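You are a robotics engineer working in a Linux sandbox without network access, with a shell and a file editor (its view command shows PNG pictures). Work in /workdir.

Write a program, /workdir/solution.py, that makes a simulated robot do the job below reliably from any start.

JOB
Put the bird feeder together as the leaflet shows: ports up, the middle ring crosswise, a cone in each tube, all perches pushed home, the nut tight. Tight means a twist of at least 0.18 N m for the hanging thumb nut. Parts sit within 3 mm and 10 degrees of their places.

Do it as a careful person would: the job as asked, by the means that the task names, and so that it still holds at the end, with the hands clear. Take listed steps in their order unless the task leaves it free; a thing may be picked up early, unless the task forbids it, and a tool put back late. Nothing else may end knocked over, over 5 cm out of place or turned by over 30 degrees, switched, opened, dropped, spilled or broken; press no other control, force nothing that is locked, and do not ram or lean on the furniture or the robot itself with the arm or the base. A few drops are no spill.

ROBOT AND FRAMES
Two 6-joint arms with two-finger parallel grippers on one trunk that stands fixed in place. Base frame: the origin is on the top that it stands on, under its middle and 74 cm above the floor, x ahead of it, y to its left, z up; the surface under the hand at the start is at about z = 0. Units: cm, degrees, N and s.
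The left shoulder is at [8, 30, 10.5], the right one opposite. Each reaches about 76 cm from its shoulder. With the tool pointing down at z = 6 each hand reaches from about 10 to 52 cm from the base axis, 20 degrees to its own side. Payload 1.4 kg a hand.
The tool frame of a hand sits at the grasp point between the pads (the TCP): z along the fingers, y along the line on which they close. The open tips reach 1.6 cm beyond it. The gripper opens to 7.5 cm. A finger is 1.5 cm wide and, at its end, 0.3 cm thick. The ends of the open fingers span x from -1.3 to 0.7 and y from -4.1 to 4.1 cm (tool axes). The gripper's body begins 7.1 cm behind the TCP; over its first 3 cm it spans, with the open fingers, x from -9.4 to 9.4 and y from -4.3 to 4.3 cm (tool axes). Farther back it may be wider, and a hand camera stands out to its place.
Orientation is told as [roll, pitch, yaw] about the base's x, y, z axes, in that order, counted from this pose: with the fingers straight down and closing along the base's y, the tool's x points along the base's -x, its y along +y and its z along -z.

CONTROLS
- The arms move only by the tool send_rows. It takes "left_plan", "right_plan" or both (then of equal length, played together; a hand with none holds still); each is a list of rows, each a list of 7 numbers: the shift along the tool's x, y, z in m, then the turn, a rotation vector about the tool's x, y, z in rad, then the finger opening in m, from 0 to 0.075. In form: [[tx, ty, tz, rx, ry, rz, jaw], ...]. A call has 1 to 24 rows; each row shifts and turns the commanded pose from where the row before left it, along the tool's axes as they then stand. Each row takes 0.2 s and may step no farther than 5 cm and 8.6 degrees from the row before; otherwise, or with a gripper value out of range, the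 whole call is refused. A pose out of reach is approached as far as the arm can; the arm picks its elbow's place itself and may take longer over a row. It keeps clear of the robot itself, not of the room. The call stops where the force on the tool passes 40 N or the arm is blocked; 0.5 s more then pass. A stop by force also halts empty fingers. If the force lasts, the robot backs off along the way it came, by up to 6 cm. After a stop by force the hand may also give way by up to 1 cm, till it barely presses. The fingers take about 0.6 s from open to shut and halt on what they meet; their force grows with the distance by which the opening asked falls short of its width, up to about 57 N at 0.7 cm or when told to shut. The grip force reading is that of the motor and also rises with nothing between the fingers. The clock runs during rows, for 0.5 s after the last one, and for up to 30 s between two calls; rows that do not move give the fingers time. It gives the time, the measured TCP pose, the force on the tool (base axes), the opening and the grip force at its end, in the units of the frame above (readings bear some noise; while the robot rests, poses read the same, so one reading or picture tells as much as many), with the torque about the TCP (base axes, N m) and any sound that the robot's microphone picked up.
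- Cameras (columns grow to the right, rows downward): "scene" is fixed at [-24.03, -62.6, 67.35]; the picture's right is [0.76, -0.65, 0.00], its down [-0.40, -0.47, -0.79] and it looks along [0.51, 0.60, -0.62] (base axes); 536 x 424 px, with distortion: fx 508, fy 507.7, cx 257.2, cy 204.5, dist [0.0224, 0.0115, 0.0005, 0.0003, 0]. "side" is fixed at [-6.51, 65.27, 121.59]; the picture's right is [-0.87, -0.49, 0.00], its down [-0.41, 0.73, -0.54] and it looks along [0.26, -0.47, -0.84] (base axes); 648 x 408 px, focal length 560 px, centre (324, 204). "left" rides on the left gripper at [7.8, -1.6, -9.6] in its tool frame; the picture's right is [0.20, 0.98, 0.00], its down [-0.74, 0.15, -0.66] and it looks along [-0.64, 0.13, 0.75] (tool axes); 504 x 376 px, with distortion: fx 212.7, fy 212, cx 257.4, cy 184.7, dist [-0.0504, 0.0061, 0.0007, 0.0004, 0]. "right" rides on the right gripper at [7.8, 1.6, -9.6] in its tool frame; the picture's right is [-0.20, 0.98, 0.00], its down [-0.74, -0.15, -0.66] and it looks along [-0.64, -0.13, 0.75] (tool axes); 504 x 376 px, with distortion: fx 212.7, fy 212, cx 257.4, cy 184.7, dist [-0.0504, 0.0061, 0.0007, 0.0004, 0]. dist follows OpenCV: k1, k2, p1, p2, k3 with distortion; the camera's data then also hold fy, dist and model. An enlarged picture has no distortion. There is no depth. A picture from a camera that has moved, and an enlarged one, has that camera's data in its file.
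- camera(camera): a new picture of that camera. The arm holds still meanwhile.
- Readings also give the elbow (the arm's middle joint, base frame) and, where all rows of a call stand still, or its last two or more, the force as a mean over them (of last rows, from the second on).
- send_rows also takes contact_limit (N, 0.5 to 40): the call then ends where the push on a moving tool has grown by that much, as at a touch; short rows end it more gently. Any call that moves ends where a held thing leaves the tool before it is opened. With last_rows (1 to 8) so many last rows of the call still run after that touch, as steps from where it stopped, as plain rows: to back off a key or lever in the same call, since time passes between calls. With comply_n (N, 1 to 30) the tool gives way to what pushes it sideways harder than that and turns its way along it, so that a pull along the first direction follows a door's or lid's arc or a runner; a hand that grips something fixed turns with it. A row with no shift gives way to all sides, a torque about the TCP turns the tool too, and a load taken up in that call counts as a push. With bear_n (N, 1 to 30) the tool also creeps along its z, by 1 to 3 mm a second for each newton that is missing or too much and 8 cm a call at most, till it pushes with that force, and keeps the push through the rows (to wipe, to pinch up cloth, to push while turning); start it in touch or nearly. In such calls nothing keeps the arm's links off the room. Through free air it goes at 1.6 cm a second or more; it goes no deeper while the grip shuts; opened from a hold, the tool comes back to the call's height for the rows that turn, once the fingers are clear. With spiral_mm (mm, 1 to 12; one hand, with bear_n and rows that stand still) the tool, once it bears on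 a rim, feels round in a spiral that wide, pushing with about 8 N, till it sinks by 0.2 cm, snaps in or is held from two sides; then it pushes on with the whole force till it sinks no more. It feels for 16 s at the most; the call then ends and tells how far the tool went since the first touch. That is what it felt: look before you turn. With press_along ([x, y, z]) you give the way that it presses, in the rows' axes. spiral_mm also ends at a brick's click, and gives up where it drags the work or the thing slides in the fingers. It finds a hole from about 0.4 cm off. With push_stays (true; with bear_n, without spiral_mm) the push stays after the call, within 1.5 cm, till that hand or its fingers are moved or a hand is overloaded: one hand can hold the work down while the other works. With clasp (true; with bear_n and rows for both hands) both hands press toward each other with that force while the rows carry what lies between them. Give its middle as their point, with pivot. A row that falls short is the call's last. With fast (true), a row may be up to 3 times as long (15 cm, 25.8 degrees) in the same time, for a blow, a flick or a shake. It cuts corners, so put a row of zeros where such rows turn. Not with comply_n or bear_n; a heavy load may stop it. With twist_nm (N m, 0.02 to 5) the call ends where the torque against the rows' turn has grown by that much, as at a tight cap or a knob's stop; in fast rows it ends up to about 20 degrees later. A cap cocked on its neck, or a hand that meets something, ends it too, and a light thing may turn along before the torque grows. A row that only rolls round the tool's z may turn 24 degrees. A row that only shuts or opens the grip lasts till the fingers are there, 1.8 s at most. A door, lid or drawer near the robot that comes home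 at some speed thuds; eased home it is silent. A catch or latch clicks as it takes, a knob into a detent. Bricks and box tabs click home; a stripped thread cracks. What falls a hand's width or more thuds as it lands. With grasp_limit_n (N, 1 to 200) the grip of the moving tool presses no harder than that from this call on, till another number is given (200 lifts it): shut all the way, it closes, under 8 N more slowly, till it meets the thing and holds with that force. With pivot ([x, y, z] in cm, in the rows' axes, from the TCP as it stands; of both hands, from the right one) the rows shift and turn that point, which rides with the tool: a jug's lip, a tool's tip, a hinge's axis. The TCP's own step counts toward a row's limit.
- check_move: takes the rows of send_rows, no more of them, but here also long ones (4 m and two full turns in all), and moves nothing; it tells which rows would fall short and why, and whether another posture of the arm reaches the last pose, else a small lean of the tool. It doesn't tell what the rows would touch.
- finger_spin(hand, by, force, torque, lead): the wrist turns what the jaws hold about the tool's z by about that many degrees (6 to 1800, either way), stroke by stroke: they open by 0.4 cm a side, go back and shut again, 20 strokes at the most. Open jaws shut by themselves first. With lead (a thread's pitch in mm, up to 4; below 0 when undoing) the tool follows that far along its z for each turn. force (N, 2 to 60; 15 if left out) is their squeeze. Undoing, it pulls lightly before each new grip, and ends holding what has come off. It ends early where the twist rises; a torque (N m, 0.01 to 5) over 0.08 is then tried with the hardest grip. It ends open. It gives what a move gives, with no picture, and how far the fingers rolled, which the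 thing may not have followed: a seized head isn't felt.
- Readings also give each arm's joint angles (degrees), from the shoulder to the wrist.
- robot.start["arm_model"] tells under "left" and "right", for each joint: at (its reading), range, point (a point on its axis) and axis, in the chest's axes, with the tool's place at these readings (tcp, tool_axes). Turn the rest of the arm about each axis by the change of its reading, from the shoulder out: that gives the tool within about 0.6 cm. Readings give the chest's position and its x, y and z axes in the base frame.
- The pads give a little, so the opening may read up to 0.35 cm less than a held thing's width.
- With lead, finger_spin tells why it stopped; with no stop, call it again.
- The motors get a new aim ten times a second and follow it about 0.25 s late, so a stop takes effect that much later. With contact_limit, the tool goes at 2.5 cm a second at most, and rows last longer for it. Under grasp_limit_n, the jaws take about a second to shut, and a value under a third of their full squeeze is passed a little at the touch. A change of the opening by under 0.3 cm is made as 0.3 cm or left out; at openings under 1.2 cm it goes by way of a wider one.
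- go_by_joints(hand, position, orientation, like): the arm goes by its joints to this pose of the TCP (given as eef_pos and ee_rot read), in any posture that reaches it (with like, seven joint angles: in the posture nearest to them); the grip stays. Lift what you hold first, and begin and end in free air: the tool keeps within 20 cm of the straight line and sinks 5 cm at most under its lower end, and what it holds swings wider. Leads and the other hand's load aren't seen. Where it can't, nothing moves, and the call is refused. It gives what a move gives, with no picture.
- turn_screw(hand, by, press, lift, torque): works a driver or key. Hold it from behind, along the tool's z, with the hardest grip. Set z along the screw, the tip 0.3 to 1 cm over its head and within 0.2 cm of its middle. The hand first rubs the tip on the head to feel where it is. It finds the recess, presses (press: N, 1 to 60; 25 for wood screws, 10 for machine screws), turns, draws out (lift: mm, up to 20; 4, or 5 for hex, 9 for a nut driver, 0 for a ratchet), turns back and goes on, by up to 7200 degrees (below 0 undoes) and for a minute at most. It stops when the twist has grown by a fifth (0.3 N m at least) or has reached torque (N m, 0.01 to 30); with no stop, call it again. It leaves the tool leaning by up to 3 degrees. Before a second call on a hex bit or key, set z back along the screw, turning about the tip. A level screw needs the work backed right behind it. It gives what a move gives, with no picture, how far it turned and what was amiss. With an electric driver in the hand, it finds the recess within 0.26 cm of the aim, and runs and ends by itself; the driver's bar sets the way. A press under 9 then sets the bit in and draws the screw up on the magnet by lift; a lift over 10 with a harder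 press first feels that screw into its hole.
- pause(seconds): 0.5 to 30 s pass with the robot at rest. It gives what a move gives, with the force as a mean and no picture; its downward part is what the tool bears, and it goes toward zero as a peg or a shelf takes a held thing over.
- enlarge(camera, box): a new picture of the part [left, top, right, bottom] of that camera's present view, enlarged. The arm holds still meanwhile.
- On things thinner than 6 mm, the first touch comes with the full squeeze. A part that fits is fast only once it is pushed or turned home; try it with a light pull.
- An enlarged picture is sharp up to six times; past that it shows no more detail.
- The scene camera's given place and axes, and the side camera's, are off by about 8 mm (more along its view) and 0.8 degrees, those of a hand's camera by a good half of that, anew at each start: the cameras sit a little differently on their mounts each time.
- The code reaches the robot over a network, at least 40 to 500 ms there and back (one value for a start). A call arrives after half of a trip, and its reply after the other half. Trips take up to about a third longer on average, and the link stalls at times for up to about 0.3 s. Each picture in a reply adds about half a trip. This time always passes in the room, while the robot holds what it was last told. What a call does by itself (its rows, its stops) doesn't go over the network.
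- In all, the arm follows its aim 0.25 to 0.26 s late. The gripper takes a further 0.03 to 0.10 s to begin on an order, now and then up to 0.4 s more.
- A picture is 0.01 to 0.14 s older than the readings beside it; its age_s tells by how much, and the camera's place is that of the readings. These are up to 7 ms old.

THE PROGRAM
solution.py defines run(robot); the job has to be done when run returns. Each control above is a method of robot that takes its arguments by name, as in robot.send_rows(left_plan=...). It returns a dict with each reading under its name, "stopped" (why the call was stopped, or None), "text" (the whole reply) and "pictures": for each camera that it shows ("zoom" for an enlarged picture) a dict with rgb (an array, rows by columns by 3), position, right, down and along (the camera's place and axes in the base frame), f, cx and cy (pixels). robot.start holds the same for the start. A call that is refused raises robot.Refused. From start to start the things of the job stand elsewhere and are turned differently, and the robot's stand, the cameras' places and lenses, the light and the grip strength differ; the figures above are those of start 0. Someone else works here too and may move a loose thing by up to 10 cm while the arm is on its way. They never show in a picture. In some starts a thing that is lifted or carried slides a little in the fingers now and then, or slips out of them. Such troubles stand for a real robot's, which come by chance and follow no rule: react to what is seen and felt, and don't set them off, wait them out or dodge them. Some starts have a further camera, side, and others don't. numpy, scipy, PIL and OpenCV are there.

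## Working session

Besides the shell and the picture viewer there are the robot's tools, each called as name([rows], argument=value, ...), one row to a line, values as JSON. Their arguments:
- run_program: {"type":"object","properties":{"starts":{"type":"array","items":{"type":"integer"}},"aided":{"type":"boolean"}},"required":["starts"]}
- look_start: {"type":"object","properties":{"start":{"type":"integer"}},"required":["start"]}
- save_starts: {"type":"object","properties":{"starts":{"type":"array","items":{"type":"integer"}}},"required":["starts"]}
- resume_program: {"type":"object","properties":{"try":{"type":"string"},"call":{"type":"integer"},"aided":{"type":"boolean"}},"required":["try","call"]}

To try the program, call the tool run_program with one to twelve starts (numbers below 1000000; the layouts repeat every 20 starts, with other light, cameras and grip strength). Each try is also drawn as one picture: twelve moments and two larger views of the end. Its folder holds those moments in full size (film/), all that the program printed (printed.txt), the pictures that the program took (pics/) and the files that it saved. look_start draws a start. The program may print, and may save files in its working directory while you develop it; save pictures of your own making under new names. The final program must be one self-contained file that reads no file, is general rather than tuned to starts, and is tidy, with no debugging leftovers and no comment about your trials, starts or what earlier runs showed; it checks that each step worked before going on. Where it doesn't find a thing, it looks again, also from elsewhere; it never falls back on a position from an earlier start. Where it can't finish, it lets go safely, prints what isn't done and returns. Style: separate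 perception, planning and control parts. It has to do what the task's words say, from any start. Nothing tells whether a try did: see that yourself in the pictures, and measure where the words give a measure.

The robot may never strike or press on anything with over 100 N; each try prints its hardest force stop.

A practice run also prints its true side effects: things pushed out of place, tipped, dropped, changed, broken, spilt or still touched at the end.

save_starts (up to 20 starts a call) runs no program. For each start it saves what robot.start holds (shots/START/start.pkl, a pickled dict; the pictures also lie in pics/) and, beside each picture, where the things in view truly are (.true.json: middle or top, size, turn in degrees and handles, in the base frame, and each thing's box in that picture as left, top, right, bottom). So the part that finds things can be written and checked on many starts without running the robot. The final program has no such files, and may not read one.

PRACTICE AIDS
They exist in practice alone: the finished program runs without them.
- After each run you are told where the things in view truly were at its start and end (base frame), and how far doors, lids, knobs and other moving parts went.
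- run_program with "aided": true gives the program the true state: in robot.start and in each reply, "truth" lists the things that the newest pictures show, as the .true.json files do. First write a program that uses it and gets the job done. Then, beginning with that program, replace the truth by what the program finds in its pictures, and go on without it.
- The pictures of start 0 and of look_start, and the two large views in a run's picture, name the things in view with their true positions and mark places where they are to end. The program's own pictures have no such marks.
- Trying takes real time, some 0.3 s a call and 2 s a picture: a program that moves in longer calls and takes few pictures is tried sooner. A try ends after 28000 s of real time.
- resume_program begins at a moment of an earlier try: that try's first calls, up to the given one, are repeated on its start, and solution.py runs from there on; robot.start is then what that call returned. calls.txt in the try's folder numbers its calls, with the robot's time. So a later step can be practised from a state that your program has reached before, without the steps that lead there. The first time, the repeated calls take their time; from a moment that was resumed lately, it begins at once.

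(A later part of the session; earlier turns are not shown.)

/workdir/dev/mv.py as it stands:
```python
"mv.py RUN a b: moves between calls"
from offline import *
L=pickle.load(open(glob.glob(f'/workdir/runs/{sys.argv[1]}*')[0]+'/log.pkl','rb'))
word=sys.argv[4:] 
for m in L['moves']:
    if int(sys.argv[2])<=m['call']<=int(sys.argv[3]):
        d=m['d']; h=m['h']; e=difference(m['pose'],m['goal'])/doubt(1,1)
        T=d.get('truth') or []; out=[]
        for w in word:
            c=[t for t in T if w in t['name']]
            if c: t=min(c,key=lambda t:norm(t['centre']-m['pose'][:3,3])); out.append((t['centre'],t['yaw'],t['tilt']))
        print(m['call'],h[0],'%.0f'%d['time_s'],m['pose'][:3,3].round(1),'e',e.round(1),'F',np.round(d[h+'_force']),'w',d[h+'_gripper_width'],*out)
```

```bash
cd /workdir; cat src/70_work.py
```

```text
# ======================================================================================
# Control: looking round and handling things
# ======================================================================================

class Bench:
    """The two arms, what they know of the room, and the ways in which they keep that up to date."""

    def __init__(self, robot):
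        self.robot = robot
        self.arms = left, right = Arm(robot, "left"), Arm(robot, "right")
        left.partner, right.partner = right, left
        self.fixed = {name: View(picture) for name, picture in robot.start["pictures"].items()
                      if name in ("scene", "side")}
        self.watching = {}              # those of them that are aligned with the hands' reckoning
        self.scene = None
        self.surveyed = False
        self.unfound = Counter()        # the lost parts that have been searched for in vain
        DEV.arms = self.arms  # DEV

    def make_way(self, arm, postures):
        """Takes the other arm aside if it is near any of these postures."""
        other = arm.partner
        if any(q is None for q in postures):
            raise Trouble(f"no fitting posture for the {arm.name} arm")
        if min(arms_gap(arm, q, other.q) for q in postures) < 2.5:
            self.go(other, sidestep(Space(other, self.scene, partner=[arm.q, *postures])), polite=False)

    def go(self, arm, q, polite=True):
        """Takes the arm to a posture through free air."""
        if q is None:
            raise Trouble(f"no fitting posture for the {arm.name} arm")
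        if polite:
            self.make_way(arm, [q])
        space = Space(arm, self.scene)
        way = space.route(arm.q_goal, q, 2.5) or space.route(arm.q_goal, q, 1.2)
        if way is None:
            raise Trouble(f"no free way for the {arm.name} arm")
        self.follow(arm, way)
        arm.trim()

    def follow(self, arm, way):
        """Goes through the waypoints, with an eye on the base where they lead near it."""
        rod = balls(transform(self.scene.base.place, np.linspace(0 * Z, ROD_TOP * Z, 8)), 0)
        for goal in way:
            start = arm.q_goal
            for end in np.linspace(start, goal, int(travel(start, goal) / 22) + 2)[1:]:
                hands = np.concatenate([Body(arm, mid).hand for mid in np.linspace(arm.q_goal, end, 3)])
                if gap_between(hands, rod) < (10 if arm.calibrated else 13) and travel(start, goal) > 1:
                    self.check_base()
                arm.sweep([end], rest=0)

    def check_base(self):
        """Makes sure that the base still stands where it did, if any camera can see it."""
        base = self.scene.base
        points = base.points[::40]
        bodies = {arm: Body(arm, arm.q, arm.width).all for arm in self.arms}
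        options = []
        riding = {arm: arm.prospect(arm.place, arm.width) for arm in self.arms if arm.calibrated}
        for camera, view in {**self.watching, **riding}.items():
            spheres = np.concatenate([body for arm, body in bodies.items() if arm is not camera]
                                     + [balls(part.points[::4], 0.6) for part in self.scene.parts if part.carrier])
            seen = unhidden(points, view, view.blinds) & ~screened(points, view.eye, spheres)
            options.append((seen.mean() + 0.15 * (camera in self.arms), camera))
        share, camera = max(options, key=lambda option: option[0])
        if share > 0.5:
            pose = base_shift(base, camera.look() if camera in self.arms else self.look_from(camera, self.round_base()))
            if pose is not None:
                base.pose = pose
                raise Trouble("the base has been moved")
        else: DEV.notes.append(("shift", DEV.calls, "none", 0, 0, np.zeros(3)))  # DEV

    def look_from(self, name, points=None):
        """A picture of a fixed camera, enlarged to frame the points if there are any."""
        view = take_picture(self.robot, name, None if points is None else self.fixed[name].frame(points))
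        view.pose = self.fixed[name].pose
        DEV.view(None, view, DEV.last)  # DEV
        return view

    def align_cameras(self):
        """Shifts the fixed cameras so that they show the base where it is reckoned to be."""
        base, self.watching = self.scene.base, {}
        for name, camera in self.fixed.items():
            score, pose = match_base(base, self.look_from(name, self.round_base()), 8, 0.25)
            print("   align", name, round(score, 2), pose[:3, 3] - base.place[:3, 3])  # DEV
            if score > 0.25:
                camera.move(base.place @ inverse(pose))
                self.watching[name] = camera

    def round_base(self):
        """Points of the room within which the base may be moved."""
        return np.concatenate([self.scene.base.points[::40] + offset for offset in lattice(X, Y, 8, 8)])

    def look_round(self, postures):
        """Views from those of each arm's postures that it can get to."""
        views = []
        for arm, wanted in postures.items():
            for q in tour(arm.q, wanted) + [arm.home]:
                space = Space(arm, self.scene)
                way = space.route(arm.q_goal, q, 3.5) if space.clearance(q) > 1 else None
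                if way:
                    self.follow(arm, way)
                    play({arm: []}, 1)
                    views.append(arm.look())
        return views

    def table_points(self, arm):
        """Points of the table on this arm's side of the base."""
        points = TABLE[::12, ::12].reshape(-1, 3) + Z
        aside = (points[:, 1] - self.scene.base.place[1, 3]) * np.sign(arm.foot[1])
        return points[(aside > -8) & (aside < 52) & (points[:, 0] > 12) & (points[:, 0] < 52)
                      & (norm(points - arm.foot, axis=1) < 56)]

    def spot_base(self):
        """Roughly where the base stands. If need be the hands turn on the spot to look for it."""
        for angle in (0, 35, -70):
            for arm in self.arms:
                arm.swing(arm.goal[:3, 3], angle)
            views = [self.look_from(name) for name in self.fixed]
            for arm in self.arms:
                views.append(arm.look())
                arm.lens.free = views[-1].free
            if (dish := spot_dish(views)) is not None:
                return dish
        raise Trouble("the base is nowhere to be seen")

    def survey(self):
        """Looks all over the table, calibrates the arms by it, and finds what stands there."""
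        scene = self.scene = self.scene or Scene(self.arms, Part(BASE, shift(self.spot_base())))
        dish = scene.base.place[:3, 3]
        self.align_cameras()
        front = max(arm.motors.forward(arm.home)[0, 3] for arm in self.arms) + 13
        wall = (front, 0, 15) + lattice(Y, Z / 4, 70, 2)
        scene.fixtures = np.r_[wall, (35, 0, 3.5) + lattice(X / 3, Y, 70, 2),
                               dish + Shape(lathe([(7, 0), (7, ROD_TOP), (0, ROD_TOP)])).sample(600)]
        rod = dish + np.outer((10, 18, 25), Z)
        spaces = [Space(arm, scene) for arm in self.arms]
        views = self.look_round({space.arm: survey_postures(space, self.table_points(space.arm), 12)
                                 + survey_postures(space, rod, 3, (40, 65)) for space in spaces})
        self.check_base()
        pairs = match_views(views)
        for arm, calibration in zip(self.arms, calibrate_arms(self.arms, views, pairs)):
            arm.adopt(*calibration)
        self.reframe(np.eye(4), views)
        leaning = find_base(views, 2)
        scene.base.pose = shift(leaning[:3, 3] * (1, 1, 0))
        self.reframe(scene.base.pose @ turn(Z, heading(leaning[:3, 0])) @ inverse(leaning), views)
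        board = find_leaflet(triangulate(views, pairs))
        scene.leaflet = wall if board is None else board
        self.take_stock(views)
        self.align_cameras()
        self.surveyed = True

    def reframe(self, change, views):
        for arm in self.arms:
            arm.chain.move(change)
            for view in views:
                if view.hand == arm.name:
                    arm.locate(view)

    def take_stock(self, views):
        """Finds the trays, makes sure of the known parts, and seeks the others."""
        scene = self.scene
        scene.trays = max(find_trays(views), scene.trays, key=len)
        for part in scene.parts[1:]:
            guess = find_lying(part, best_views(views, part.middle, 5))
            part.pose = guess.pose
            if guess.support < part.kind.proof:
                scene.lose(part)
        for anyhow, kind in itertools.product((False, True), dict.fromkeys(KIT)):
            rests = kind.rests if anyhow or kind is NUT else kind.rests[:1]
            for guess in seek(kind, rests, views, scene, scene.lost[kind]) if scene.lost[kind] else ():
                scene.parts.append(identify(kind, guess.pose, views))
        change = np.eye(4) if self.surveyed else table_tilt(scene)
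        self.reframe(change, views)
        for part in scene.parts:
            part.pose = scene.rested(part.kind, change @ part.pose)
        scene.fixtures = np.r_[scene.leaflet, scene.tray_points()]
        self.unfound = scene.lost
        print("   lost", [kind.name for kind in scene.lost.elements()])  # DEV

    def search(self):
        """Looks all over the table again."""
        for arm in self.arms:
            self.go(arm, arm.home)
        self.take_stock(self.look_round({arm: survey_postures(Space(arm, self.scene), self.table_points(arm), 12)
                                         for arm in self.arms}))

    def square_up(self):
        """Finds the base's place, and how its square rod is turned, from several sides."""
        base, whole, tops = self.scene.base, [], []
        for arm, aside in itertools.product(self.arms, (-20, 15)):
            marks = transform(base.place, np.outer((0, 12, ROD_TOP), Z))
            wanted = direction(heading(arm.foot - marks[0]) + aside)
            q = lookout(Space(arm, self.scene), marks, (24, 32),
                        lambda eye: 1 - angle_between((eye - marks[0]) * (1, 1, 0), wanted) / 60)
            if q is not None:
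                self.go(arm, q)
                self.check_base()
                whole.append(arm.look(base.surroundings(2)))
                tops.append(arm.look(transform(base.place, np.outer((14, 26), Z))))
        if len(whole) < 2:
            raise Trouble("the base can't be seen from two sides")
        guess = find_stack(base, whole, 3, 90)
        if guess.support < BASE.proof:
            raise Trouble("the base isn't where it was")
        rods = [Guess(BASE.shape, guess.pose @ turn(Z, yaw), doubt(0.1, [0.3, 0.3, 8]))
                for yaw in range(-45, 45, 15) if base.kind is BASE]
        for rod in rods:
            fit([rod], tops, 0.12)
        print("   yaw", guess.pose[:3, 3], round(guess.support, 2), [(round(heading(g.pose[:3, 0])), round(float(g.support), 2)) for g in rods])  # DEV
        best = max(rods, key=lambda rod: rod.support, default=guess)
        base.pose = shift(guess.pose[:3, 3] * (1, 1, 0)) @ turn(Z, heading(best.pose[:3, 0]))

    def views_of(self, arm, points, distances, liking, count=1):
        """Enlarged pictures of the points from up to so many different sides."""
        middle, views = points.mean(0), []

        def novelty(eye):
            return liking(eye) * (min([40] + [angle_between(eye - middle, view.eye - middle) for view in views]) / 40) ** 2

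        for _ in range(count):
            q = lookout(Space(arm, self.scene), points, distances, novelty)
            if q is not None:
                self.go(arm, q)
                views.append(arm.look((points[:, None] + cube(2, 2)).reshape(-1, 3)))
        return views

    def inspect_nut(self, nut):
        """Takes a close look at how the nut lies."""
        for arm in sorted(self.arms, key=lambda arm: norm(arm.foot - nut.middle)):
            views = self.views_of(arm, nut.middle + lattice(X, Y, 2, 2), (17, 30),
                                  lambda eye: unit(eye - nut.middle)[2], 2)
            if views:
                guess = find_loose_nut(nut.middle * (1, 1, 0) + self.scene.level(nut.middle[None]) * Z, views)
                if guess.support > NUT.proof:
                    nut.pose = guess.pose
                    return
        self.scene.lose(nut)
        raise Trouble("the nut isn't where it was")

    def see_lying(self, arm, part):
        """Corrects the place of a part that lies before the arm's camera."""
        guess = find_lying(part, [arm.look(part.surroundings(1.8))])
        if guess.support < part.kind.proof:
            self.scene.lose(part)
            raise Trouble(f"the {part.kind.name} isn't where it was")
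        part.place = guess.pose

    def see_held(self, part):
        """Corrects the place of a part in the fingers."""
        guess = find_held(part, part.carrier.look(part.surroundings(0.8)))
        if guess.support < part.kind.proof or not part.carrier.grips(part):
            raise Trouble(f"the {part.kind.name} doesn't sit in the fingers")
        part.place = guess.pose

    def grasp(self, arm, part):
        arm.set_jaw(0, grasp_limit_n=part.kind.squeeze)
        if part.kind is PERCH and arm.width > PERCH.width + 0.35:      # its fork is caught too
            print("   width", arm.width)  # DEV
            arm.set_jaw(opening_for(PERCH))
            arm.line(shift(0.2 * Z) @ arm.goal @ shift(0.2 * X))
            arm.set_jaw(0)
        if not arm.grips(part):
            print("   width", arm.width)  # DEV
            if arm.width < 0.3:
                self.scene.lose(part)
            arm.set_jaw(opening_for(part.kind))
            raise Trouble(f"the fingers missed the {part.kind.name}")
        part.origin, part.taken_by, part.carrier = part.place, arm.place, arm
        part.reset_in_hand()

    def take(self, arm, part, tool):
        """Picks a part up with the hand in that pose."""
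        grasp = inverse(part.place) @ tool
        arm.jaw = OPEN
        self.make_way(arm, [arm.chain.reach(HOVER @ tool), arm.chain.reach(tool)])
        self.go(arm, arm.chain.reach(HOVER @ tool))
        self.see_lying(arm, part)
        tool = part.place @ grasp
        arm.jaw = opening_for(part.kind)
        arm.line(HOVER @ tool, rest=1)
        with arm.backing_out():
            arm.settle(tool, 0.12)
            self.grasp(arm, part)
            arm.line(HOVER @ tool, rest=1)
        self.see_held(part)

    def fetch(self, parts, arms):
        """Takes the handiest of these parts from above."""
        options = []
        for part, arm in itertools.product(parts, arms):
            space = Space(arm, self.scene, without=[part], partner=[])
            options += [(ease_of(space, tool, opening_for(part.kind)) * liking, arm, part, tool)
                        for liking, tool in top_grasps(part)]
        if not any(ease for ease, *_ in options):
            raise Trouble("no part that is needed next can be grasped")
        _, arm, part, tool = max(options, key=lambda option: option[0])
        self.take(arm, part, tool)
        return part

    def let_go(self, part, way_out):
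        """Opens the fingers and takes the hand off by that shift."""
        arm = part.carrier
        part.pose, part.carrier = part.place, None
        arm.set_jaw(opening_for(part.kind))
        arm.line(way_out @ arm.goal)
        arm.jaw = OPEN

    def put(self, part, place):
        """Sets a held part down."""
        arm, tool = part.carrier, place @ inverse(part.pose)
        self.make_way(arm, [arm.chain.reach(HOVER @ tool), arm.chain.reach(tool)])
        self.go(arm, arm.chain.reach(HOVER @ tool))
        with suppress(Trouble):
            self.see_held(part)
        arm.touch_down(place @ inverse(part.pose))
        self.let_go(part, HOVER)
        part.pose = place
```

```bash
cd /workdir; cat src/40_find.py
```

```text
# ======================================================================================
# Perception: finding the things
# ======================================================================================

CELL = 0.25
TABLE = np.dstack([*np.mgrid[4:62:CELL, -76:76:CELL], np.zeros((232, 608))])
TEAL = (135, 0.07, 0.45), (212, 0.38, 1)
STANDING = doubt([0.5, 0.5, 0.15], [1, 1, 8])
RESTING = doubt([0.5, 0.5, 0.25], [0.3, 0.3, 6])
UPRIGHT = doubt([0.5, 0.5, 0.25], 0.3)
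IN_HAND = doubt([0.3, 0.1, 0.3], [3, 6, 5])


def coloured(view, colour):
    """1 for each pixel of that colour, else 0."""
    return np.float32(cv2.inRange(view.hsv, *map(np.float32, colour)) > 0)


def colour_map(views, colour, height):
    """For each cell of the table, the share of the views that show the colour at that height."""
    cells, votes, weights = TABLE + height * Z, 0, 0
    for view in views:
        pixels, rays = view.project(cells), view.eye - cells
        weight = read_pixels(view.free, pixels) * (-rays @ view.pose[:3, 2] > 1)
        weight *= np.maximum(rays[..., 2], 0) / norm(rays, axis=2) ** 3 * view.focal[0] ** 2
        votes, weights = votes + weight * read_pixels(coloured(view, colour), pixels), weights + weight
    return np.float32(votes / (weights + 2))


def spot_dish(views):
    """Roughly where the base stands, by its wide green dish; None if no view shows it."""
    window = round(1.4 * DISH_RADIUS / CELL)
    share = cv2.blur(colour_map(views, BASE.colour, 1.2), (window, window))
    share[(TABLE[..., 0] < 12) | (TABLE[..., 0] > 52) | (np.abs(TABLE[..., 1]) > 45)] = 0
    print("dish", share.max())  # DEV
    return TABLE.reshape(-1, 3)[share.argmax()] if share.max() > 0.45 else None


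def find_trays(views):
    """The corners of each tray, anticlockwise."""
    teal = np.uint8(colour_map(views, TEAL, TRAY_RIM - 0.2) > 0.5)
    teal = cv2.morphologyEx(teal, cv2.MORPH_CLOSE, np.ones((3, 3)))
    trays = []
    for outline in cv2.findContours(teal.T.copy(), cv2.RETR_EXTERNAL, cv2.CHAIN_APPROX_SIMPLE)[0]:
        if cv2.contourArea(outline) * CELL ** 2 > 300:
            trays.append(TABLE[0, 0, :2] + CELL * cv2.boxPoints(cv2.minAreaRect(outline)))
    return trays


def colour_spots(kind, views):
    """Places where something of the kind's colour and size lies, the likeliest first."""
    share = colour_map(views, kind.colour, TRAY_FLOOR + transform(kind.rests[0], kind.middle)[2])
    wider = round((2 * kind.radius + 1.5) / CELL)
    share = cv2.morphologyEx(share, cv2.MORPH_TOPHAT, np.ones((wider, wider)))
    share = cv2.GaussianBlur(share, (0, 0), 0.5 * kind.span / CELL)
    peaks = (share == cv2.dilate(share, np.ones((9, 9)))) & (share > 0.25 * kind.radius / kind.span)
    return TABLE[peaks][np.argsort(-share[peaks])]


def best_views(views, point, count):
    """The views that show the point in most detail."""
    showing = [view for view in views if unhidden(point[None], view, view.blinds)[0]]
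    return sorted(showing, key=lambda view: norm(point - view.eye) / view.focal[0])[:count]


def ways_to_lie(kind, rests, spot):
    return [shift(spot) @ turn(Z, yaw) @ rest for rest in rests
            for yaw in range(0, kind.period if rest[2, 2] == 1 else 180 if kind in (PERCH, TUBE) else 360, 10)]


def match_near(kind, rests, spot, views, radius):
    """How well the views show such a part lying within radius of the spot, and its pose."""
    step = np.clip(kind.radius / 6, 0.2, 0.3)
    return best_match(kind.shape, ways_to_lie(kind, rests, spot), views, lattice(X, Y, radius, step), 0.6 * step)


def loop_score(pose, views):
    """How well the views show the wire loop on a nut in that pose."""
    whole = NUT.shape.joined(LOOP)
    loop = whole.only(whole.marks[:, 2] > NUT.height + 0.5)
    return best_match(loop, [pose @ turn(Z, roll) for roll in range(0, 180, 10)], views, cube(0.1, 0.1), 0.05)[0]


def find_loose_nut(spot, views):
    """A guess, from close views, at the way in which the nut lies near the spot."""
    matches = [best_match(NUT.shape, [pose], views, slab(1.8, 0.15), 0.1) for pose in ways_to_lie(NUT, NUT.rests, spot)]
    guesses = [Guess(NUT.shape, pose, RESTING) for _, pose in sorted(matches, key=lambda match: -match[0])[:8]]
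    for guess in guesses:
        fit([guess], views)
    best = max(guesses, key=lambda guess: guess.support)
    flipped = Guess(NUT.shape, best.pose @ shift(2 * Z) @ turn(X, 180), RESTING)
    fit([flipped], views)
    print("   resting", [(round(heading(g.pose[:3, 2])) if abs(g.pose[2, 2]) < 0.9 else "up", round(float(g.support), 2), round(float(loop_score(g.pose, views)), 2)) for g in (best, flipped)])  # DEV
    return max(best, flipped, key=lambda guess: guess.support + loop_score(guess.pose, views))


def tint(kind, pose, views):
    """The share of such a part's surface that has its colour in the views."""
    points, shares = transform(pose, kind.shape.sample(300)), [np.zeros(1)]
    for view in views:
        pixels = view.project(points[unhidden(points, view, [*view.blinds, (kind.shape, pose)])])
        if len(pixels):
            shares.append(read_pixels(coloured(view, kind.colour), pixels[None])[0])
    return np.concatenate(shares).mean()


def seek(kind, rests, views, scene, count):
    """Guesses at so many parts of the kind, apart from the known parts, the best first."""
    if kind is TUBE:
        spots, radius = TABLE[::24, ::24].reshape(-1, 3), 3.2
        spots = spots[scene.inside_trays(spots) > (-1 if len(rests) == 1 else -20)]
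    else:
        spots, radius = colour_spots(kind, views)[:count + 8], 1
    matches = [match_near(kind, rests, spot, best_views(views, spot + Z, 4), radius)
               for spot in spots + scene.level(spots)[:, None] * Z if scene.vacant(spot + Z, -radius)]
    found = []
    for _, pose in sorted(matches, key=lambda match: -match[0]):
        middle = transform(pose, kind.middle)
        apart = all(norm(transform(other.pose, kind.middle) - middle) > 1.5 * kind.radius for other in found)
        if len(found) < count + 2 and apart and scene.vacant(middle, 0.5 * kind.radius):
            found.append(Guess(kind.shape, pose, STANDING))
            fit(found[-1:], best_views(views, middle, 5))
    tints = {guess: tint(kind, guess.pose, best_views(views, guess.pose[:3, 3] + Z, 5)) for guess in found}
    found.sort(key=lambda guess: -guess.support - 0.5 * tints[guess])
    print("  seek", kind.name, " ".join("%.2f/%.2f(%.1f %.1f %.2f)" % (g.support, tints[g], *transform(g.pose, kind.middle)) for g in found))  # DEV
    unusual = {guess: abs(guess.pose[2, 2] - kind.rests[0][2, 2]) > 0.5 for guess in found}
    return [guess for guess in found if guess.support > kind.proof + 0.1 * unusual[guess] and tints[guess] > 0.2][:count]


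def has_perch(pose, side, views):
    """Whether the views show a perch in that socket of a ring in that pose."""
    poses = [pose @ turn(Z, yaw) @ socket_pose(side, SOCKET_DEPTH) for yaw in range(-8, 9, 2)]
    score, place = best_match(PERCH_STUB, poses, views, cube(0.2, 0.1), 0.07)
    print("   perch?", round(score, 2), round(tint(PERCH, place, views), 2))  # DEV
    return score > 0.3 and score + tint(PERCH, place, views) > 0.5


def identify(kind, pose, views):
    """The part that was found in that pose: for a ring, with the perches that it has."""
    if kind is not RING:
        return Part(kind, pose)
    sides = [side for side in (180, 0) if has_perch(pose, side, best_views(views, pose[:3, 3] + Z, 5))]
    return Part(RINGS[len(sides)], pose @ turn(Z, 180 * (sides == [0])))


def find_leaflet(spots):
    """Points all over the upright board that most of the high spots lie on; None without one."""
    spots = spots[(spots[:, 2] > 3) & (spots[:, 2] < 35) & (spots[:, 0] > 35) & (spots[:, 0] < 75)]
    chance, best = np.random.default_rng(0), spots[:0]
    for _ in range(300 * (len(spots) > 60)):
        a, b, c = chance.choice(spots, 3, replace=False)
        normal = unit(np.cross(b - a, c - a))
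        if abs(normal[0]) > 0.6:
            best = max(best, spots[np.abs((spots - a) @ normal) < 0.7], key=len)
    if len(best) < 60:
        return None
    normal = np.linalg.svd(best - best.mean(0), full_matrices=False)[2][2]
    across = unit(np.cross(Z, normal))
    up = np.cross(normal, across)
    foot = best.mean(0) - up * best.mean(0)[2] / up[2]
    left, right = np.percentile((best - foot) @ across, [2, 98])
    print("leaflet", len(spots), len(best), foot, up, left, right)  # DEV
    return np.array([foot + a * across + b * up
                     for a in np.arange(left - 6, right + 7, 1.5) for b in np.arange(0, 36, 1.5)])


def find_base(views, lean):
    """The pose of the base, free to lean by about so many degrees."""
    spot = spot_dish(views)
    if spot is not None:
        views = list(dict.fromkeys(best_views(views, spot + Z, 5) + best_views(views, spot + 22 * Z, 4)))
        guess = Guess(BASE.shape, match_near(BASE, BASE.rests, spot, views, 2)[1], doubt(1, [lean, lean, 8]))
        fit([guess], views, 0.4)
        print("  base", guess.pose[:3, 3], round(guess.support, 2))  # DEV
        if guess.support > BASE.proof:
            return guess.pose
    raise Trouble("the hands' views don't show the base")


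def table_tilt(scene):
    """The change of frame that brings the parts, as they were seen, to lie on the level table."""
    middles = np.array([part.middle for part in scene.parts])
    rise = [part.middle[2] - transform(scene.rested(part.kind, part.pose), part.kind.middle)[2]
            for part in scene.parts]
    rows = np.c_[middles[:, :2], np.ones(len(rise))]
    slope = np.linalg.solve(rows.T @ rows + np.diag([10, 10, 0]), rows.T @ rise)
    print("level", np.degrees(slope[:2]), slope[2].round(2), rise - rows @ slope)  # DEV
    return nudged(np.eye(4), np.array([0, 0, -slope[2], -slope[1], slope[0], 0]))


def spins(part, angles):
    """The part's pose, and the same turned about the vertical by these angles where that shows."""
    angles = angles if part.kind.period > 1 or abs(part.place[2, 2]) < 0.9 else ()
    return [shift(part.middle) @ turn(Z, angle) @ shift(-part.middle) @ part.place for angle in (0, *angles)]


def find_lying(part, views):
    """A guess at a part that lies about where it was seen before."""
    _, pose = best_match(part.kind.shape, spins(part, (-10, -5, 5, 10)), views, slab(1.5, 0.12), 0.08, 0.1)
    guess = Guess(part.kind.shape, pose, RESTING)
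    fit([guess], views, 0.1)
    print("   lying", part.kind.name, difference(guess.pose, part.place) / doubt(1, 1), "%.2f/%.2f" % (guess.support, tint(part.kind, guess.pose, views)))  # DEV
    return guess


def find_stack(base, views, radius=1.5, angle=16):
    """A guess at the base with what is on it, shifted and turned by so much at most."""
    shape = base.kind.shape
    guess = Guess(shape, best_match(shape, [base.place], views, slab(radius, 0.14), 0.09, 0.1)[1], UPRIGHT)
    fit([guess], views, 0.12)
    if base.kind is not BASE:
        perches = shape.only((norm(shape.marks[:, :2], axis=1) > 3) & (np.abs(shape.marks[:, 2] - 9) < 7))
        poses = [guess.pose @ turn(Z, yaw) for yaw in sorted(range(-angle, angle + 1), key=abs)]
        guess.pose = best_match(perches, poses, views, lattice(X, Y, 0.1, 0.1), 0.08, 0.15)[1]
        fit([guess], views, 0.08)
    print("   stack", difference(guess.pose, base.place) / doubt(1, 1), "%.2f" % guess.support)  # DEV
    return guess


def held_matches(part, view):
    """(score, pose) for each pitch that a part may have taken in the fingers, by its own hand's view."""
    tool, matches = part.carrier.place, []
    pivot, offsets = tool @ shift(FINGER_TIPS), lattice(tool[:3, 0], tool[:3, 2], 1.0, 0.1)
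    for pitch in (0, -3, 3, -6, 6, -9, 9, -13, 13):
        poses = [pivot @ turn(Y, pitch) @ inverse(pivot) @ part.place @ turn(Z, spin)
                 for spin in ((0, -4, 4, -8, 8) if part.kind.period > 1 else (0,))]
        score, pose = best_match(part.kind.shape, poses, [view], offsets, 0.07, 0.25)
        matches.append((score * (1 - 0.04 * abs(pitch) ** 0.5), pose))
    return sorted(matches, key=lambda match: -match[0])


def find_held(part, view):
    guess = Guess(part.kind.shape, held_matches(part, view)[0][1], IN_HAND, part.carrier.place[:3, :3])
    fit([guess], [view], 0.1)
    print("   held", part.kind.name, difference(inverse(part.carrier.place) @ guess.pose, part.pose) / doubt(1, 1), "%.2f/%.2f" % (guess.support, tint(part.kind, guess.pose, [view])), part.carrier.width)  # DEV
    return guess


def sight_axes(point, view):
    """Three axes, of which the first runs along the line of sight to the point."""
    return np.linalg.svd((point - view.eye)[None])[2].T


def relate(part, target, own_view, other_view, loose=True, height=0.0):
    """Sees a held part and its target, near that height on it, in the views of the two hands.

    The two arms' reckonings differ a little, so the target is told in that of the part's arm.
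    A part that is still loose of its target may have slid in the fingers. Returns the guesses at both.
    """
    shape, offsets = part.kind.shape, cube(1.2, 0.12)
    if target.carrier:
        rough = fine = target.kind.shape
        target_pose = held_matches(target, other_view)[0][1]
    else:
        rough, fine = (target.kind.shape.focused(height, spread) for spread in (3, 1))
        across = unit(np.cross(Z, target.middle - other_view.eye))
        _, target_pose = best_match(rough, [target.place], [other_view], lattice(across, Z / 4, 1.2, 0.1), 0.07, 0.4)
    agreement, options = scan(rough, target_pose, [own_view], -offsets, 0.07, [(shape, part.place)]), []
    for score, pose in held_matches(part, own_view) if loose else [(0, part.place)]:
        scores = score + agreement + scan(shape, pose, [other_view], offsets, 0.07) - 0.1 * np.sum(offsets ** 2, 1)
        options.append((scores.max(), offsets[scores.argmax()], pose))
    _, offset, pose = max(options, key=lambda option: option[0])
    other_view.move(shift(-offset))
    guesses = [Guess(shape, pose, doubt([0.2, 0.04, 0.04], [0.5, 1.3, 1.3]) * (1 if loose else 0.3),
                     sight_axes(pose[:3, 3], own_view)),
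               Guess(fine, shift(-offset) @ target_pose, doubt(0.3, 1 if target.carrier else 0.4))]
    fit(guesses, [own_view, other_view], 0.08, [SURE, doubt(0.3, 0.4)])
    print("      relate", offset, round(_, 2), np.array([g.support for g in guesses]), difference(guesses[0].pose, part.place) / doubt(1, 1))  # DEV
    return guesses


def perch_depth(ring, side, view):
    """How deep a perch is in the ring's socket, by a view from its side; None if there is none."""
    offsets = cube(1, 0.14)
    whole = ring.kind.shape
    guess = Guess(whole, best_match(whole, [ring.place], [view], offsets, 0.08, 0.1)[1], doubt(0.3, 1))
    fit([guess], [view], 0.1)
    mouth = guess.pose @ socket_pose(side, 0)
    axis = mouth[:3, 2]
    offsets = lattice(axis, 0.5 * unit(np.cross(axis, ring.middle - view.eye)), 1.0, 0.04) - 0.8 * axis
    score, pose = best_match(PERCH_END, [mouth], [view], offsets, 0.04)
    print("   depth", round(guess.support, 2), round(score, 2), (inverse(mouth) @ pose)[:3, 3])  # DEV
    return -(inverse(mouth) @ pose)[2, 3] if score > 0.25 else None


def find_threaded(part, base, views):
    """A guess at a part that may be anywhere on the rod above its present pose."""
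    for view in views:
        view.move(base.place @ inverse(find_stack(base, [view], angle=0).pose))
    rise = np.arange(-0.3, ROD_TOP - part.place[2, 3], 0.15)
    offsets = (lattice(X, Y, 0.3, 0.15) + rise[:, None, None] * Z).reshape(-1, 3)
    leans = [shift(part.middle) @ turn(direction(azimuth), lean) @ shift(-part.middle) @ part.place
             for azimuth in range(0, 360, 45) for lean in (7, 15)]
    _, pose = best_match(part.kind.shape, spins(part, (-5, 5)) + leans, views, offsets, 0.08, 0.25)
    guesses = [Guess(part.kind.shape, pose, doubt(0.2, 3)), Guess(base.kind.shape, base.place, SURE)]
    fit(guesses, views, 0.1, [doubt(0.2, 0.3)] * len(views))
    e = inverse(part.place) @ guesses[0].pose; print("   seated", e[:3, 3], np.degrees(e[:2, 2]), round(heading(e[:3, 0])), np.array([g.support for g in guesses]))  # DEV
    return guesses[0]


def is_seated(kind, error):
    """Whether a part that is seen that far off its seat is in its place."""
    if kind in (ROOF, WASHER, NUT) and error[2, 3] < 0.8: return True  # DEV
    return (norm(transform(error, kind.middle)[:2]) < 0.28 and error[2, 3] < kind.rise
            and angle_between(error[:3, 2], Z) < (4 if kind is TUBE else 7)
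            and abs(wrapped(heading(error[:3, 0]), kind.period)) < 30)


def find_screwed_nut(spot, base, views):
    """A guess at the nut on the rod's thread near the spot, and how high it stands over its seat."""
    nut = Guess(NUT.shape, best_match(NUT.shape, [shift(spot)], views, cube(1.2, 0.12), 0.07, 0.1)[1], doubt(0.3, 2))
    top = base.kind.shape.only(np.abs(base.kind.shape.marks[:, 2] - NUT_SEAT + 2) < 2.4)
    foot = make_pose(base.place[:3, :3], nut.pose[:3, 3] - (NUT_SEAT + 0.3) * Z)
    stack = Guess(top, best_match(top, [foot], views, cube(0.9, 0.1) * (0.3, 0.3, 1), 0.07)[1], doubt(0.3, 0.5))
    fit([nut, stack], views, 0.1)
    gap = (inverse(stack.pose) @ nut.pose)[2, 3] - NUT_SEAT
    print("   nut", nut.pose[:3, 3], np.degrees(nut.pose[:2, 2]), round(nut.support, 2), round(stack.support, 2), "gap %.2f" % gap)  # DEV
    return nut, gap


def match_base(base, view, radius, step):
    return best_match(base.kind.shape, [base.place], [view], lattice(X, Y, radius, step), 0.15)


def base_shift(base, view):
    """Where the view shows the base, if that is plainly not where it was; else None."""
    (near, _), (far, pose) = match_base(base, view, 2, 0.25), match_base(base, view, 12, 0.3)
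    DEV.notes.append(("shift", DEV.calls, view.hand, near, far, pose[:3, 3] - base.place[:3, 3]))  # DEV
    return pose if far > 1.3 * near + 0.05 else None
```

```bash
cd /workdir; for s in 87 91; do echo "--- $s"; grep -n "nut\|resting\|step1[0-9]\|!!" runs/027_start$s/dev.txt | cut -c1-190 | head -32; done; cat dev/at.py; cat dev/pics.py; cat dev/offline.py
```

```text
--- 87
20:  seek nut 0.63/0.75(44.0 -41.4 1.67)
268:!! 992 no free way for the right arm
323:== call 1149 step10 t=1887 real 3461
344:== call 1201 step11 t=1958 real 3574
366:== call 1259 step12 t=2040 real 3734
386:== call 1307 step13 t=2112 real 3875
389:   resting [(31, 0.75, 0.57), (-149, 0.58, 0.05)]
392:   lying nut [-0.04 -0.23  0.13 -0.01  0.02 -0.15] 0.74/0.63
393:   held nut [-0.02  0.01 -0.05  0.35 -0.32 -0.05] 0.72/0.61 2.68
397:   held nut [-0.01 -0.    0.01  0.13  0.03  0.06] 0.75/0.49 2.68
407:!! 1358 the right arm was stopped: out of reach
417:   resting [('up', 0.0, 0.0), ('up', 0.0, 0.0)]
420:   resting [('up', 0.0, 0.0), ('up', 0.0, 0.0)]
421:!! 1411 the nut isn't where it was
429:  seek nut 0.34/0.23(29.0 59.2 0.77) 0.32/0.17(27.2 63.1 0.78) 0.20/0.13(34.8 69.3 1.32)
430:  seek nut 0.34/0.23(29.0 59.2 0.77) 0.32/0.17(27.2 63.1 0.78) 0.20/0.13(34.8 69.3 1.32)
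431:   lost ['nut']
432:  seek nut 0.30/0.05(18.1 56.7 1.34) 0.08/0.48(22.0 58.1 1.31)
433:  seek nut 0.30/0.05(18.1 56.7 1.34) 0.08/0.48(22.0 58.1 1.31)
434:   lost ['nut']
435:  seek nut 
436:  seek nut 
437:   lost ['nut']
438:  seek nut 0.28/0.59(25.3 56.8 1.29)
439:  seek nut 0.28/0.59(25.3 56.8 1.29)
440:   lost ['nut']
441:!! 1914 no nut to be found
449:  seek nut 0.47/0.64(33.0 65.5 1.27) 0.28/0.96(32.2 60.8 1.30) 0.35/0.00(21.0 59.8 1.37)
453:   resting [(1, 0.22, 0.09), (-169, 0.17, 0.12)]
456:!! 2082 the nut isn't where it was
464:  seek nut 0.24/0.30(31.5 57.2 0.75)
465:  seek nut 0.24/0.30(31.5 57.2 0.75)
--- 91
20:  seek nut 0.62/0.49(41.4 -45.2 1.74) 0.28/0.00(34.7 63.1 1.20) 0.25/0.00(36.3 64.9 1.30)
63:!! 241 a perch didn't find its socket
284:!! 924 the tube and the rod aren't to be seen together
300:!! 962 the tube isn't on its seat
390:== call 1271 step10 t=1554 real 3155
412:== call 1325 step11 t=1606 real 3260
434:== call 1385 step12 t=1668 real 3397
439:!! 1395 the right arm was stopped: out of reach
466:== call 1471 step13 t=1776 real 3579
469:   resting [(-83, 0.76, 0.6), (97, 0.66, 0.13)]
472:   lying nut [-0.19  0.32 -0.01  0.03  0.01  0.14] 0.72/0.59
473:   held nut [ 0.05 -0.05 -0.09  0.01 -0.08 -0.5 ] 0.70/0.64 2.71
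477:   held nut [ 0.   -0.   -0.   -0.04 -0.02 -0.19] 0.69/0.52 2.71
487:!! 1520 the right arm was stopped: out of reach
497:   resting [('up', 0.0, 0.0), ('up', 0.0, 0.0)]
500:   resting [('up', 0.0, 0.0), ('up', 0.0, 0.0)]
501:!! 1583 the nut isn't where it was
509:  seek nut 0.24/0.14(40.1 54.1 1.13) 0.24/0.00(35.6 58.0 1.31)
510:  seek nut 0.24/0.14(40.1 54.1 1.13) 0.24/0.00(35.6 58.0 1.31)
511:   lost ['nut']
512:  seek nut 0.35/0.21(34.1 53.0 1.29) 0.17/0.00(36.2 56.8 1.31)
513:  seek nut 0.35/0.21(34.1 53.0 1.29) 0.17/0.00(36.2 56.8 1.31)
514:   lost ['nut']
515:  seek nut 0.16/0.49(28.5 57.9 1.31) 0.30/0.18(24.3 52.7 1.28) 0.25/0.21(34.0 52.8 1.31)
516:  seek nut 0.16/0.49(28.5 57.9 1.31) 0.30/0.18(24.3 52.7 1.28) 0.25/0.21(34.0 52.8 1.31)
517:   lost ['nut']
518:  seek nut 0.27/0.20(35.7 56.4 0.61) 0.29/0.15(33.5 53.5 0.66) 0.33/0.00(25.8 56.0 1.37)
519:  seek nut 0.27/0.20(35.7 56.4 0.61) 0.29/0.15(33.5 53.5 0.66) 0.33/0.00(25.8 56.0 1.37)
520:   lost ['nut']
521:!! 2112 no nut to be found
529:  seek nut 0.35/0.31(34.0 52.9 1.32) 0.23/0.39(39.4 53.2 0.75) 0.16/0.00(32.8 55.5 1.19)
530:  seek nut 0.35/0.31(34.0 52.9 1.32) 0.23/0.39(39.4 53.2 0.75) 0.16/0.00(32.8 55.5 1.19)
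"at.py cols size RUN:call[-call] ...: the last fit made at each of these calls"
from offline import *
size=int(sys.argv[2]); ims=[];lab=[]; C={}
for spec in sys.argv[3:]:
    run,calls=spec.split(':'); run=run.replace('_','_start')
    if run not in C: C={run:load_run(run)}
    L=C[run]
    for c in calls.split(','):
        a,b=map(int,(c+'-'+c).split('-')[:2])
        for r in {r['call']:r for r in L['fits'] if a<=r['call']<=b}.values():
            for i,_,px,su in r['views']:
                if i is not None: v=L['views'][i]; ims.append(overlay(v,px,su,scale=size/v.rgb.shape[1])); lab.append(f"{run[9:]} c{v.call} {v.h[0]} "+' '.join('%.2f'%x for x in r['support']))
print(len(ims)); sheet(ims[:24],int(sys.argv[1]),labels=lab)
"pics.py run tag[,tag]|i,j,k|a-b [cols] [scale]: contact sheet (upright)"
from offline import *
V=load_run(glob.glob(f'/workdir/runs/{sys.argv[1]}*')[0])['views']; sel=sys.argv[2].split(','); sc=float(sys.argv[4]) if len(sys.argv)>4 else 1
def want(v):
    for s in sel:
        if s==v.tag or s==str(v.index): return True
        if '-' in s and s[0].isdigit() and int(s.split('-')[0])<=v.index<=int(s.split('-')[1]): return True
W=[v for v in V if want(v)]
sheet([cv2.resize(v.rgb,None,fx=sc,fy=sc,interpolation=cv2.INTER_AREA) for v in W],int(sys.argv[3]) if len(sys.argv)>3 else 3,labels=[f'{v.index} {v.h[0]} {v.tag} c{v.call}' for v in W])
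import glob,pickle,sys,time
def load(upto='99'):
    g={'__name__':'sol'}
    import types
    m=types.ModuleType('sol'); sys.modules['sol']=m
    for f in sorted(glob.glob('/workdir/src/*.py')):
        if f.split('/')[-1][:2]<=upto: exec(compile(open(f).read(),f,'exec'),m.__dict__)
    exec(compile(open('/workdir/dev/devlog.py').read(),'devlog','exec'),m.__dict__)
    return {k:v for k,v in m.__dict__.items() if not k.startswith('__')}
globals().update(load())
np.set_printoptions(precision=2,suppress=True,linewidth=200)
class Obj: pass
def load_run(run):
    if '/' not in run: run=sorted(glob.glob(f'/workdir/runs/{run}*'))[0]
    L=pickle.load(open(run+'/log.pkl','rb')); V=[]
    for d in L['views']:
        v=View.__new__(View); v.__dict__.update(d); v.blinds=[]; v._ridges={}; V.append(v)
        if v.rgb.ndim<3: v.rgb=cv2.imdecode(v.rgb,1)
        for p,w in d.get('hands',[]): v.blinds+=hand_shapes(p,w)
    L['views']=V; A={}
    for d in L['arms']:
        a=Obj(); a.__dict__.update(d)
        for k in('chain','motors'): c=Chain.__new__(Chain); c.__dict__.update(d[k]); setattr(a,k,c)
        A[a.name]=a
    L['arms']=A
    return L
def sheet(ims,cols,out='/workdir/dev/m.png',labels=None,flip=True):
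    h=max(i.shape[0] for i in ims); w=max(i.shape[1] for i in ims); W=np.zeros((h*((len(ims)+cols-1)//cols),w*cols,3),np.uint8)
    for k,i in enumerate(ims):
        W[h*(k//cols):h*(k//cols)+i.shape[0],w*(k%cols):w*(k%cols)+i.shape[1]]=i[::-1,::-1] if flip else i
        if labels: cv2.putText(W,str(labels[k]),(w*(k%cols)+3,h*(k//cols)+13),0,.45,(255,0,0),1,cv2.LINE_AA)
    cv2.imwrite(out,W[...,::-1])

def overlay(view,px,su,scale=1,crop=None):
    im=view.rgb; o=np.zeros(2)
    if crop and len(px):
        c=(px.min(0)+px.max(0))/2; half=max((px.max(0)-px.min(0)).max()/2*1.15,20); o=c-half; scale=crop/(2*half)
        im=cv2.warpAffine(im,np.array([[scale,0,-o[0]*scale],[0,scale,-o[1]*scale]]),(crop,crop),flags=cv2.INTER_CUBIC)
    else: im=cv2.warpAffine(im,np.array([[scale,0,0],[0,scale,0.]]),(int(im.shape[1]*scale),int(im.shape[0]*scale)),flags=cv2.INTER_LINEAR)
    for p,s in zip((px-o)*scale,su): cv2.circle(im,tuple(int(x) for x in p*16),12,(255,255,255) if s>.4 else (255,0,0),-1,cv2.LINE_AA,4)
    return im
def fit_images(rec,V,**k): return [overlay(V[i],px,su,**k) for i,_,px,su in rec['views']]
def rectify(v,T,a,b,ra,rb,o=np.zeros(3),s=50):
    A,B=np.meshgrid(np.arange(ra[0],ra[1],1/s),np.arange(rb[0],rb[1],1/s))
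    im=read_pixels(v.rgb,v.project(transform(T,o+A[...,None]*a+B[...,None]*b))); im=np.uint8(255*(im/255.)**.6)
    for k in range(int(np.ceil(ra[0])),int(ra[1])+1):
        for m in range(int(np.ceil(rb[0])),int(rb[1])+1): cv2.circle(im,(int((k-ra[0])*s),int((m-rb[0])*s)),1,(255,0,0) if k and m else (0,255,0),-1)
        cv2.putText(im,str(k),(int((k-ra[0])*s),10),0,.35,(255,0,0),1)
    for m in range(int(np.ceil(rb[0])),int(rb[1])+1): cv2.putText(im,str(m),(0,int((m-rb[0])*s)),0,.35,(255,0,0),1)
    return im
def load_check(run,call):
    import io,zlib,base64
    L=pickle.load(open(glob.glob(f'/workdir/runs/{run}*')[0]+'/log.pkl','rb')); G=sys.modules['sol'].__dict__
    class U(pickle.Unpickler):
        def persistent_load(u,k): return None if k=='robot' else G[k]
    return U(io.BytesIO(zlib.decompress(base64.b64decode(L['checks'][call][1])))).load()
```

```bash
cd /workdir; sed -n 386,421p runs/027_start87/dev.txt | cut -c1-170; cd dev; python3 mv.py 027_start87 1345 1368 | cut -c1-220
```

```text
== call 1307 step13 t=2112 real 3875
   climb lookout [0.68 0.7  0.65 0.69] [  0.  -4.   3. -69.   0. -22.  40.  19.]
   climb lookout [0.48 0.48 0.46 0.48] [  3.  -3.   3.  22.  26.  18. -20.  19.]
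   resting [(31, 0.75, 0.57), (-149, 0.58, 0.05)]
   ways 159 1.0 left -54
   handiest right 0.58 48
   lying nut [-0.04 -0.23  0.13 -0.01  0.02 -0.15] 0.74/0.63
   held nut [-0.02  0.01 -0.05  0.35 -0.32 -0.05] 0.72/0.61 2.68
   climb sidestep [1.6  1.63 1.61 1.61] [ 0. -0. -0.  0.  1. -0.]
   climb lookout [0.27 0.24 0.16 0.02] [  6.   5.  -8.  11.  54.  18. -40.  32.]
   stack [-0.13 -0.08  0.01 -0.08  0.12  0.12] 0.57
   held nut [-0.01 -0.    0.01  0.13  0.03  0.06] 0.75/0.49 2.68
   palm 5.44
      relate [0.24 0.24 0.  ] 1.65 [0.69 0.52] [-0.   -0.02 -0.01 -0.16  0.18 -0.28]
   rel [ 0.21  0.32 25.61] [0.38 0.6 ]
      relate [0.12 0.48 0.  ] 1.74 [0.7 0.5] [ 0.01 -0.05 -0.03 -0.04 -0.04 -0.02]
   rel [-0.03  0.09 25.07] [0.27 0.41]
      relate [0.  0.6 0. ] 1.73 [0.74 0.56] [-0.01  0.09  0.05  0.17 -0.04  0.02]
   rel [-0.02 -0.03 24.02] [-0.03 -0.02]
   stroke 1354 False [-0.3   0.41 -0.26] [ 3.4 -2.3 -1.3] [-0.05 -0.18  0.02] [([31.2, -2.9, 12.5], -91.0, 1)]
   [1358] right right hand out of reach, approached as far as the arm can: row 2 (row 2: joint 4 at its end (1 is at the shoulder); short by 0.8 cm and 0.0 degrees)
!! 1358 the right arm was stopped: out of reach
== call 1358 trouble t=2204 real 4077
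   climb lookout [0.7 0.7 0.7 0.7] [  7.   2.  -4. -46.  48. -16. -17.  31.]
   climb lookout [0.46 0.32 0.3  0.4 ] [-6.  5.  6. 11. 62. 20.  2. 29.]
   climb lookout [0.7  0.7  0.69 0.67] [ 5.  4.  2. -7. 51. -8. 25. 32.]
   climb lookout [0.69 0.7  0.7  0.7 ] [  4.  -4.  -4.  -1.  52. -10. -25.  26.]
   stack [-0.15 -0.13  0.01 -0.15  0.12  0.39] 0.55
   yaw [29.04 -3.18  0.01] 0.55 []
   climb lookout [0.37 0.4  0.4  0.2 ] [  7.   2.   4. -11.  42.  -0.  18.  22.]
   climb lookout [0.08 0.11 0.2  0.32] [ 7.  5.  6. 41. 44. 19. -6. 24.]
   resting [('up', 0.0, 0.0), ('up', 0.0, 0.0)]
   climb lookout [0.37 0.31 0.34 0.2 ] [  0.  -1.  10. -27.  47. -16.  40.  21.]
   climb lookout [0.2  0.01 0.17 0.01] [ -2.   3.  10. -10.  53. -20. -39.  25.]
   resting [('up', 0.0, 0.0), ('up', 0.0, 0.0)]
!! 1411 the nut isn't where it was
1345 r 2184 [29.3 -4.4 26.4] e [ 0.   0.  -0.1 -0.4  0.3 -0.1] F [ 4. -1.  2.] w 2.68
1348 r 2187 [29.3 -4.6 26.2] e [-0.  -0.1 -0.1 -0.4  0.1 -0.2] F [-4.  2. -3.] w 2.68
1349 r 2189 [29.4 -4.6 25.3] e [ 0.1 -0.1  0.1 -0.2  0.  -0.2] F [3. 0. 0.] w 2.68
1352 r 2192 [29.3 -4.5 25.1] e [-0.   0.  -0.1 -0.4  0.3  0. ] F [-3.  1. -2.] w 2.68
1353 r 2194 [29.4 -4.6 24.9] e [ 0.  -0.1 -0.3 -1.   0.2 -0.2] F [-3.  2.  1.] w 2.68
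1354 r 2199 [27.7 -2.9 24.9] e [-0.3  0.4 -0.3  2.2  1.2  0.3] F [ 3. -2. -1.] w 2.68
1355 r 2200 [27.8 -3.  24.8] e [-0.2  0.3 -0.4  1.5  1.8  0.1] F [-3.  5. -1.] w 2.68
1356 r 2201 [27.7 -3.1 24.8] e [-0.3  0.2 -0.4  1.4  1.7  0.1] F [-2.  6.  0.] w 2.68
1357 r 2202 [27.9 -3.4 25.4] e [-0.1 -0.1  0.2  0.2  0.1  0.1] F [-2.  6.  2.] w 4.47
1358 r 2204 [25.5 -2.7 25.8] e [0. 0. 0. 0. 0. 0.] F [ 1. -4. -2.] w 4.47
1359 l 2205 [20.9 11.6 18. ] e [ 0.  -0.1  0.1  0.2  0.3  0.2] F [-0.  0. -0.] w 7.49
1360 r 2206 [25.5 -2.9 25.9] e [-0.  -0.2  0.1 -0.6 -0.5  0.1] F [-1.  3.  2.] w 6.27
1361 l 2210 [23.6 13.3 16.3] e [ 0.  -0.  -0.  -0.1 -0.1 -0.1] F [ 1. -2.  2.] w 7.49
1362 l 2212 [27.6 14.6 15.3] e [-0.  -0.  -0.1 -0.2 -0.1 -0.1] F [-3. -1. -4.] w 7.49
1366 l 2217 [21.5 15.8 19.6] e [-0.  -0.1 -0.   0.2 -0.1 -0.2] F [-0. -2.  1.] w 7.49
1367 l 2218 [14.8 16.5 21.6] e [-0.1 -0.1 -0.  -0.   0.   0. ] F [-1. -1.  2.] w 7.49
```

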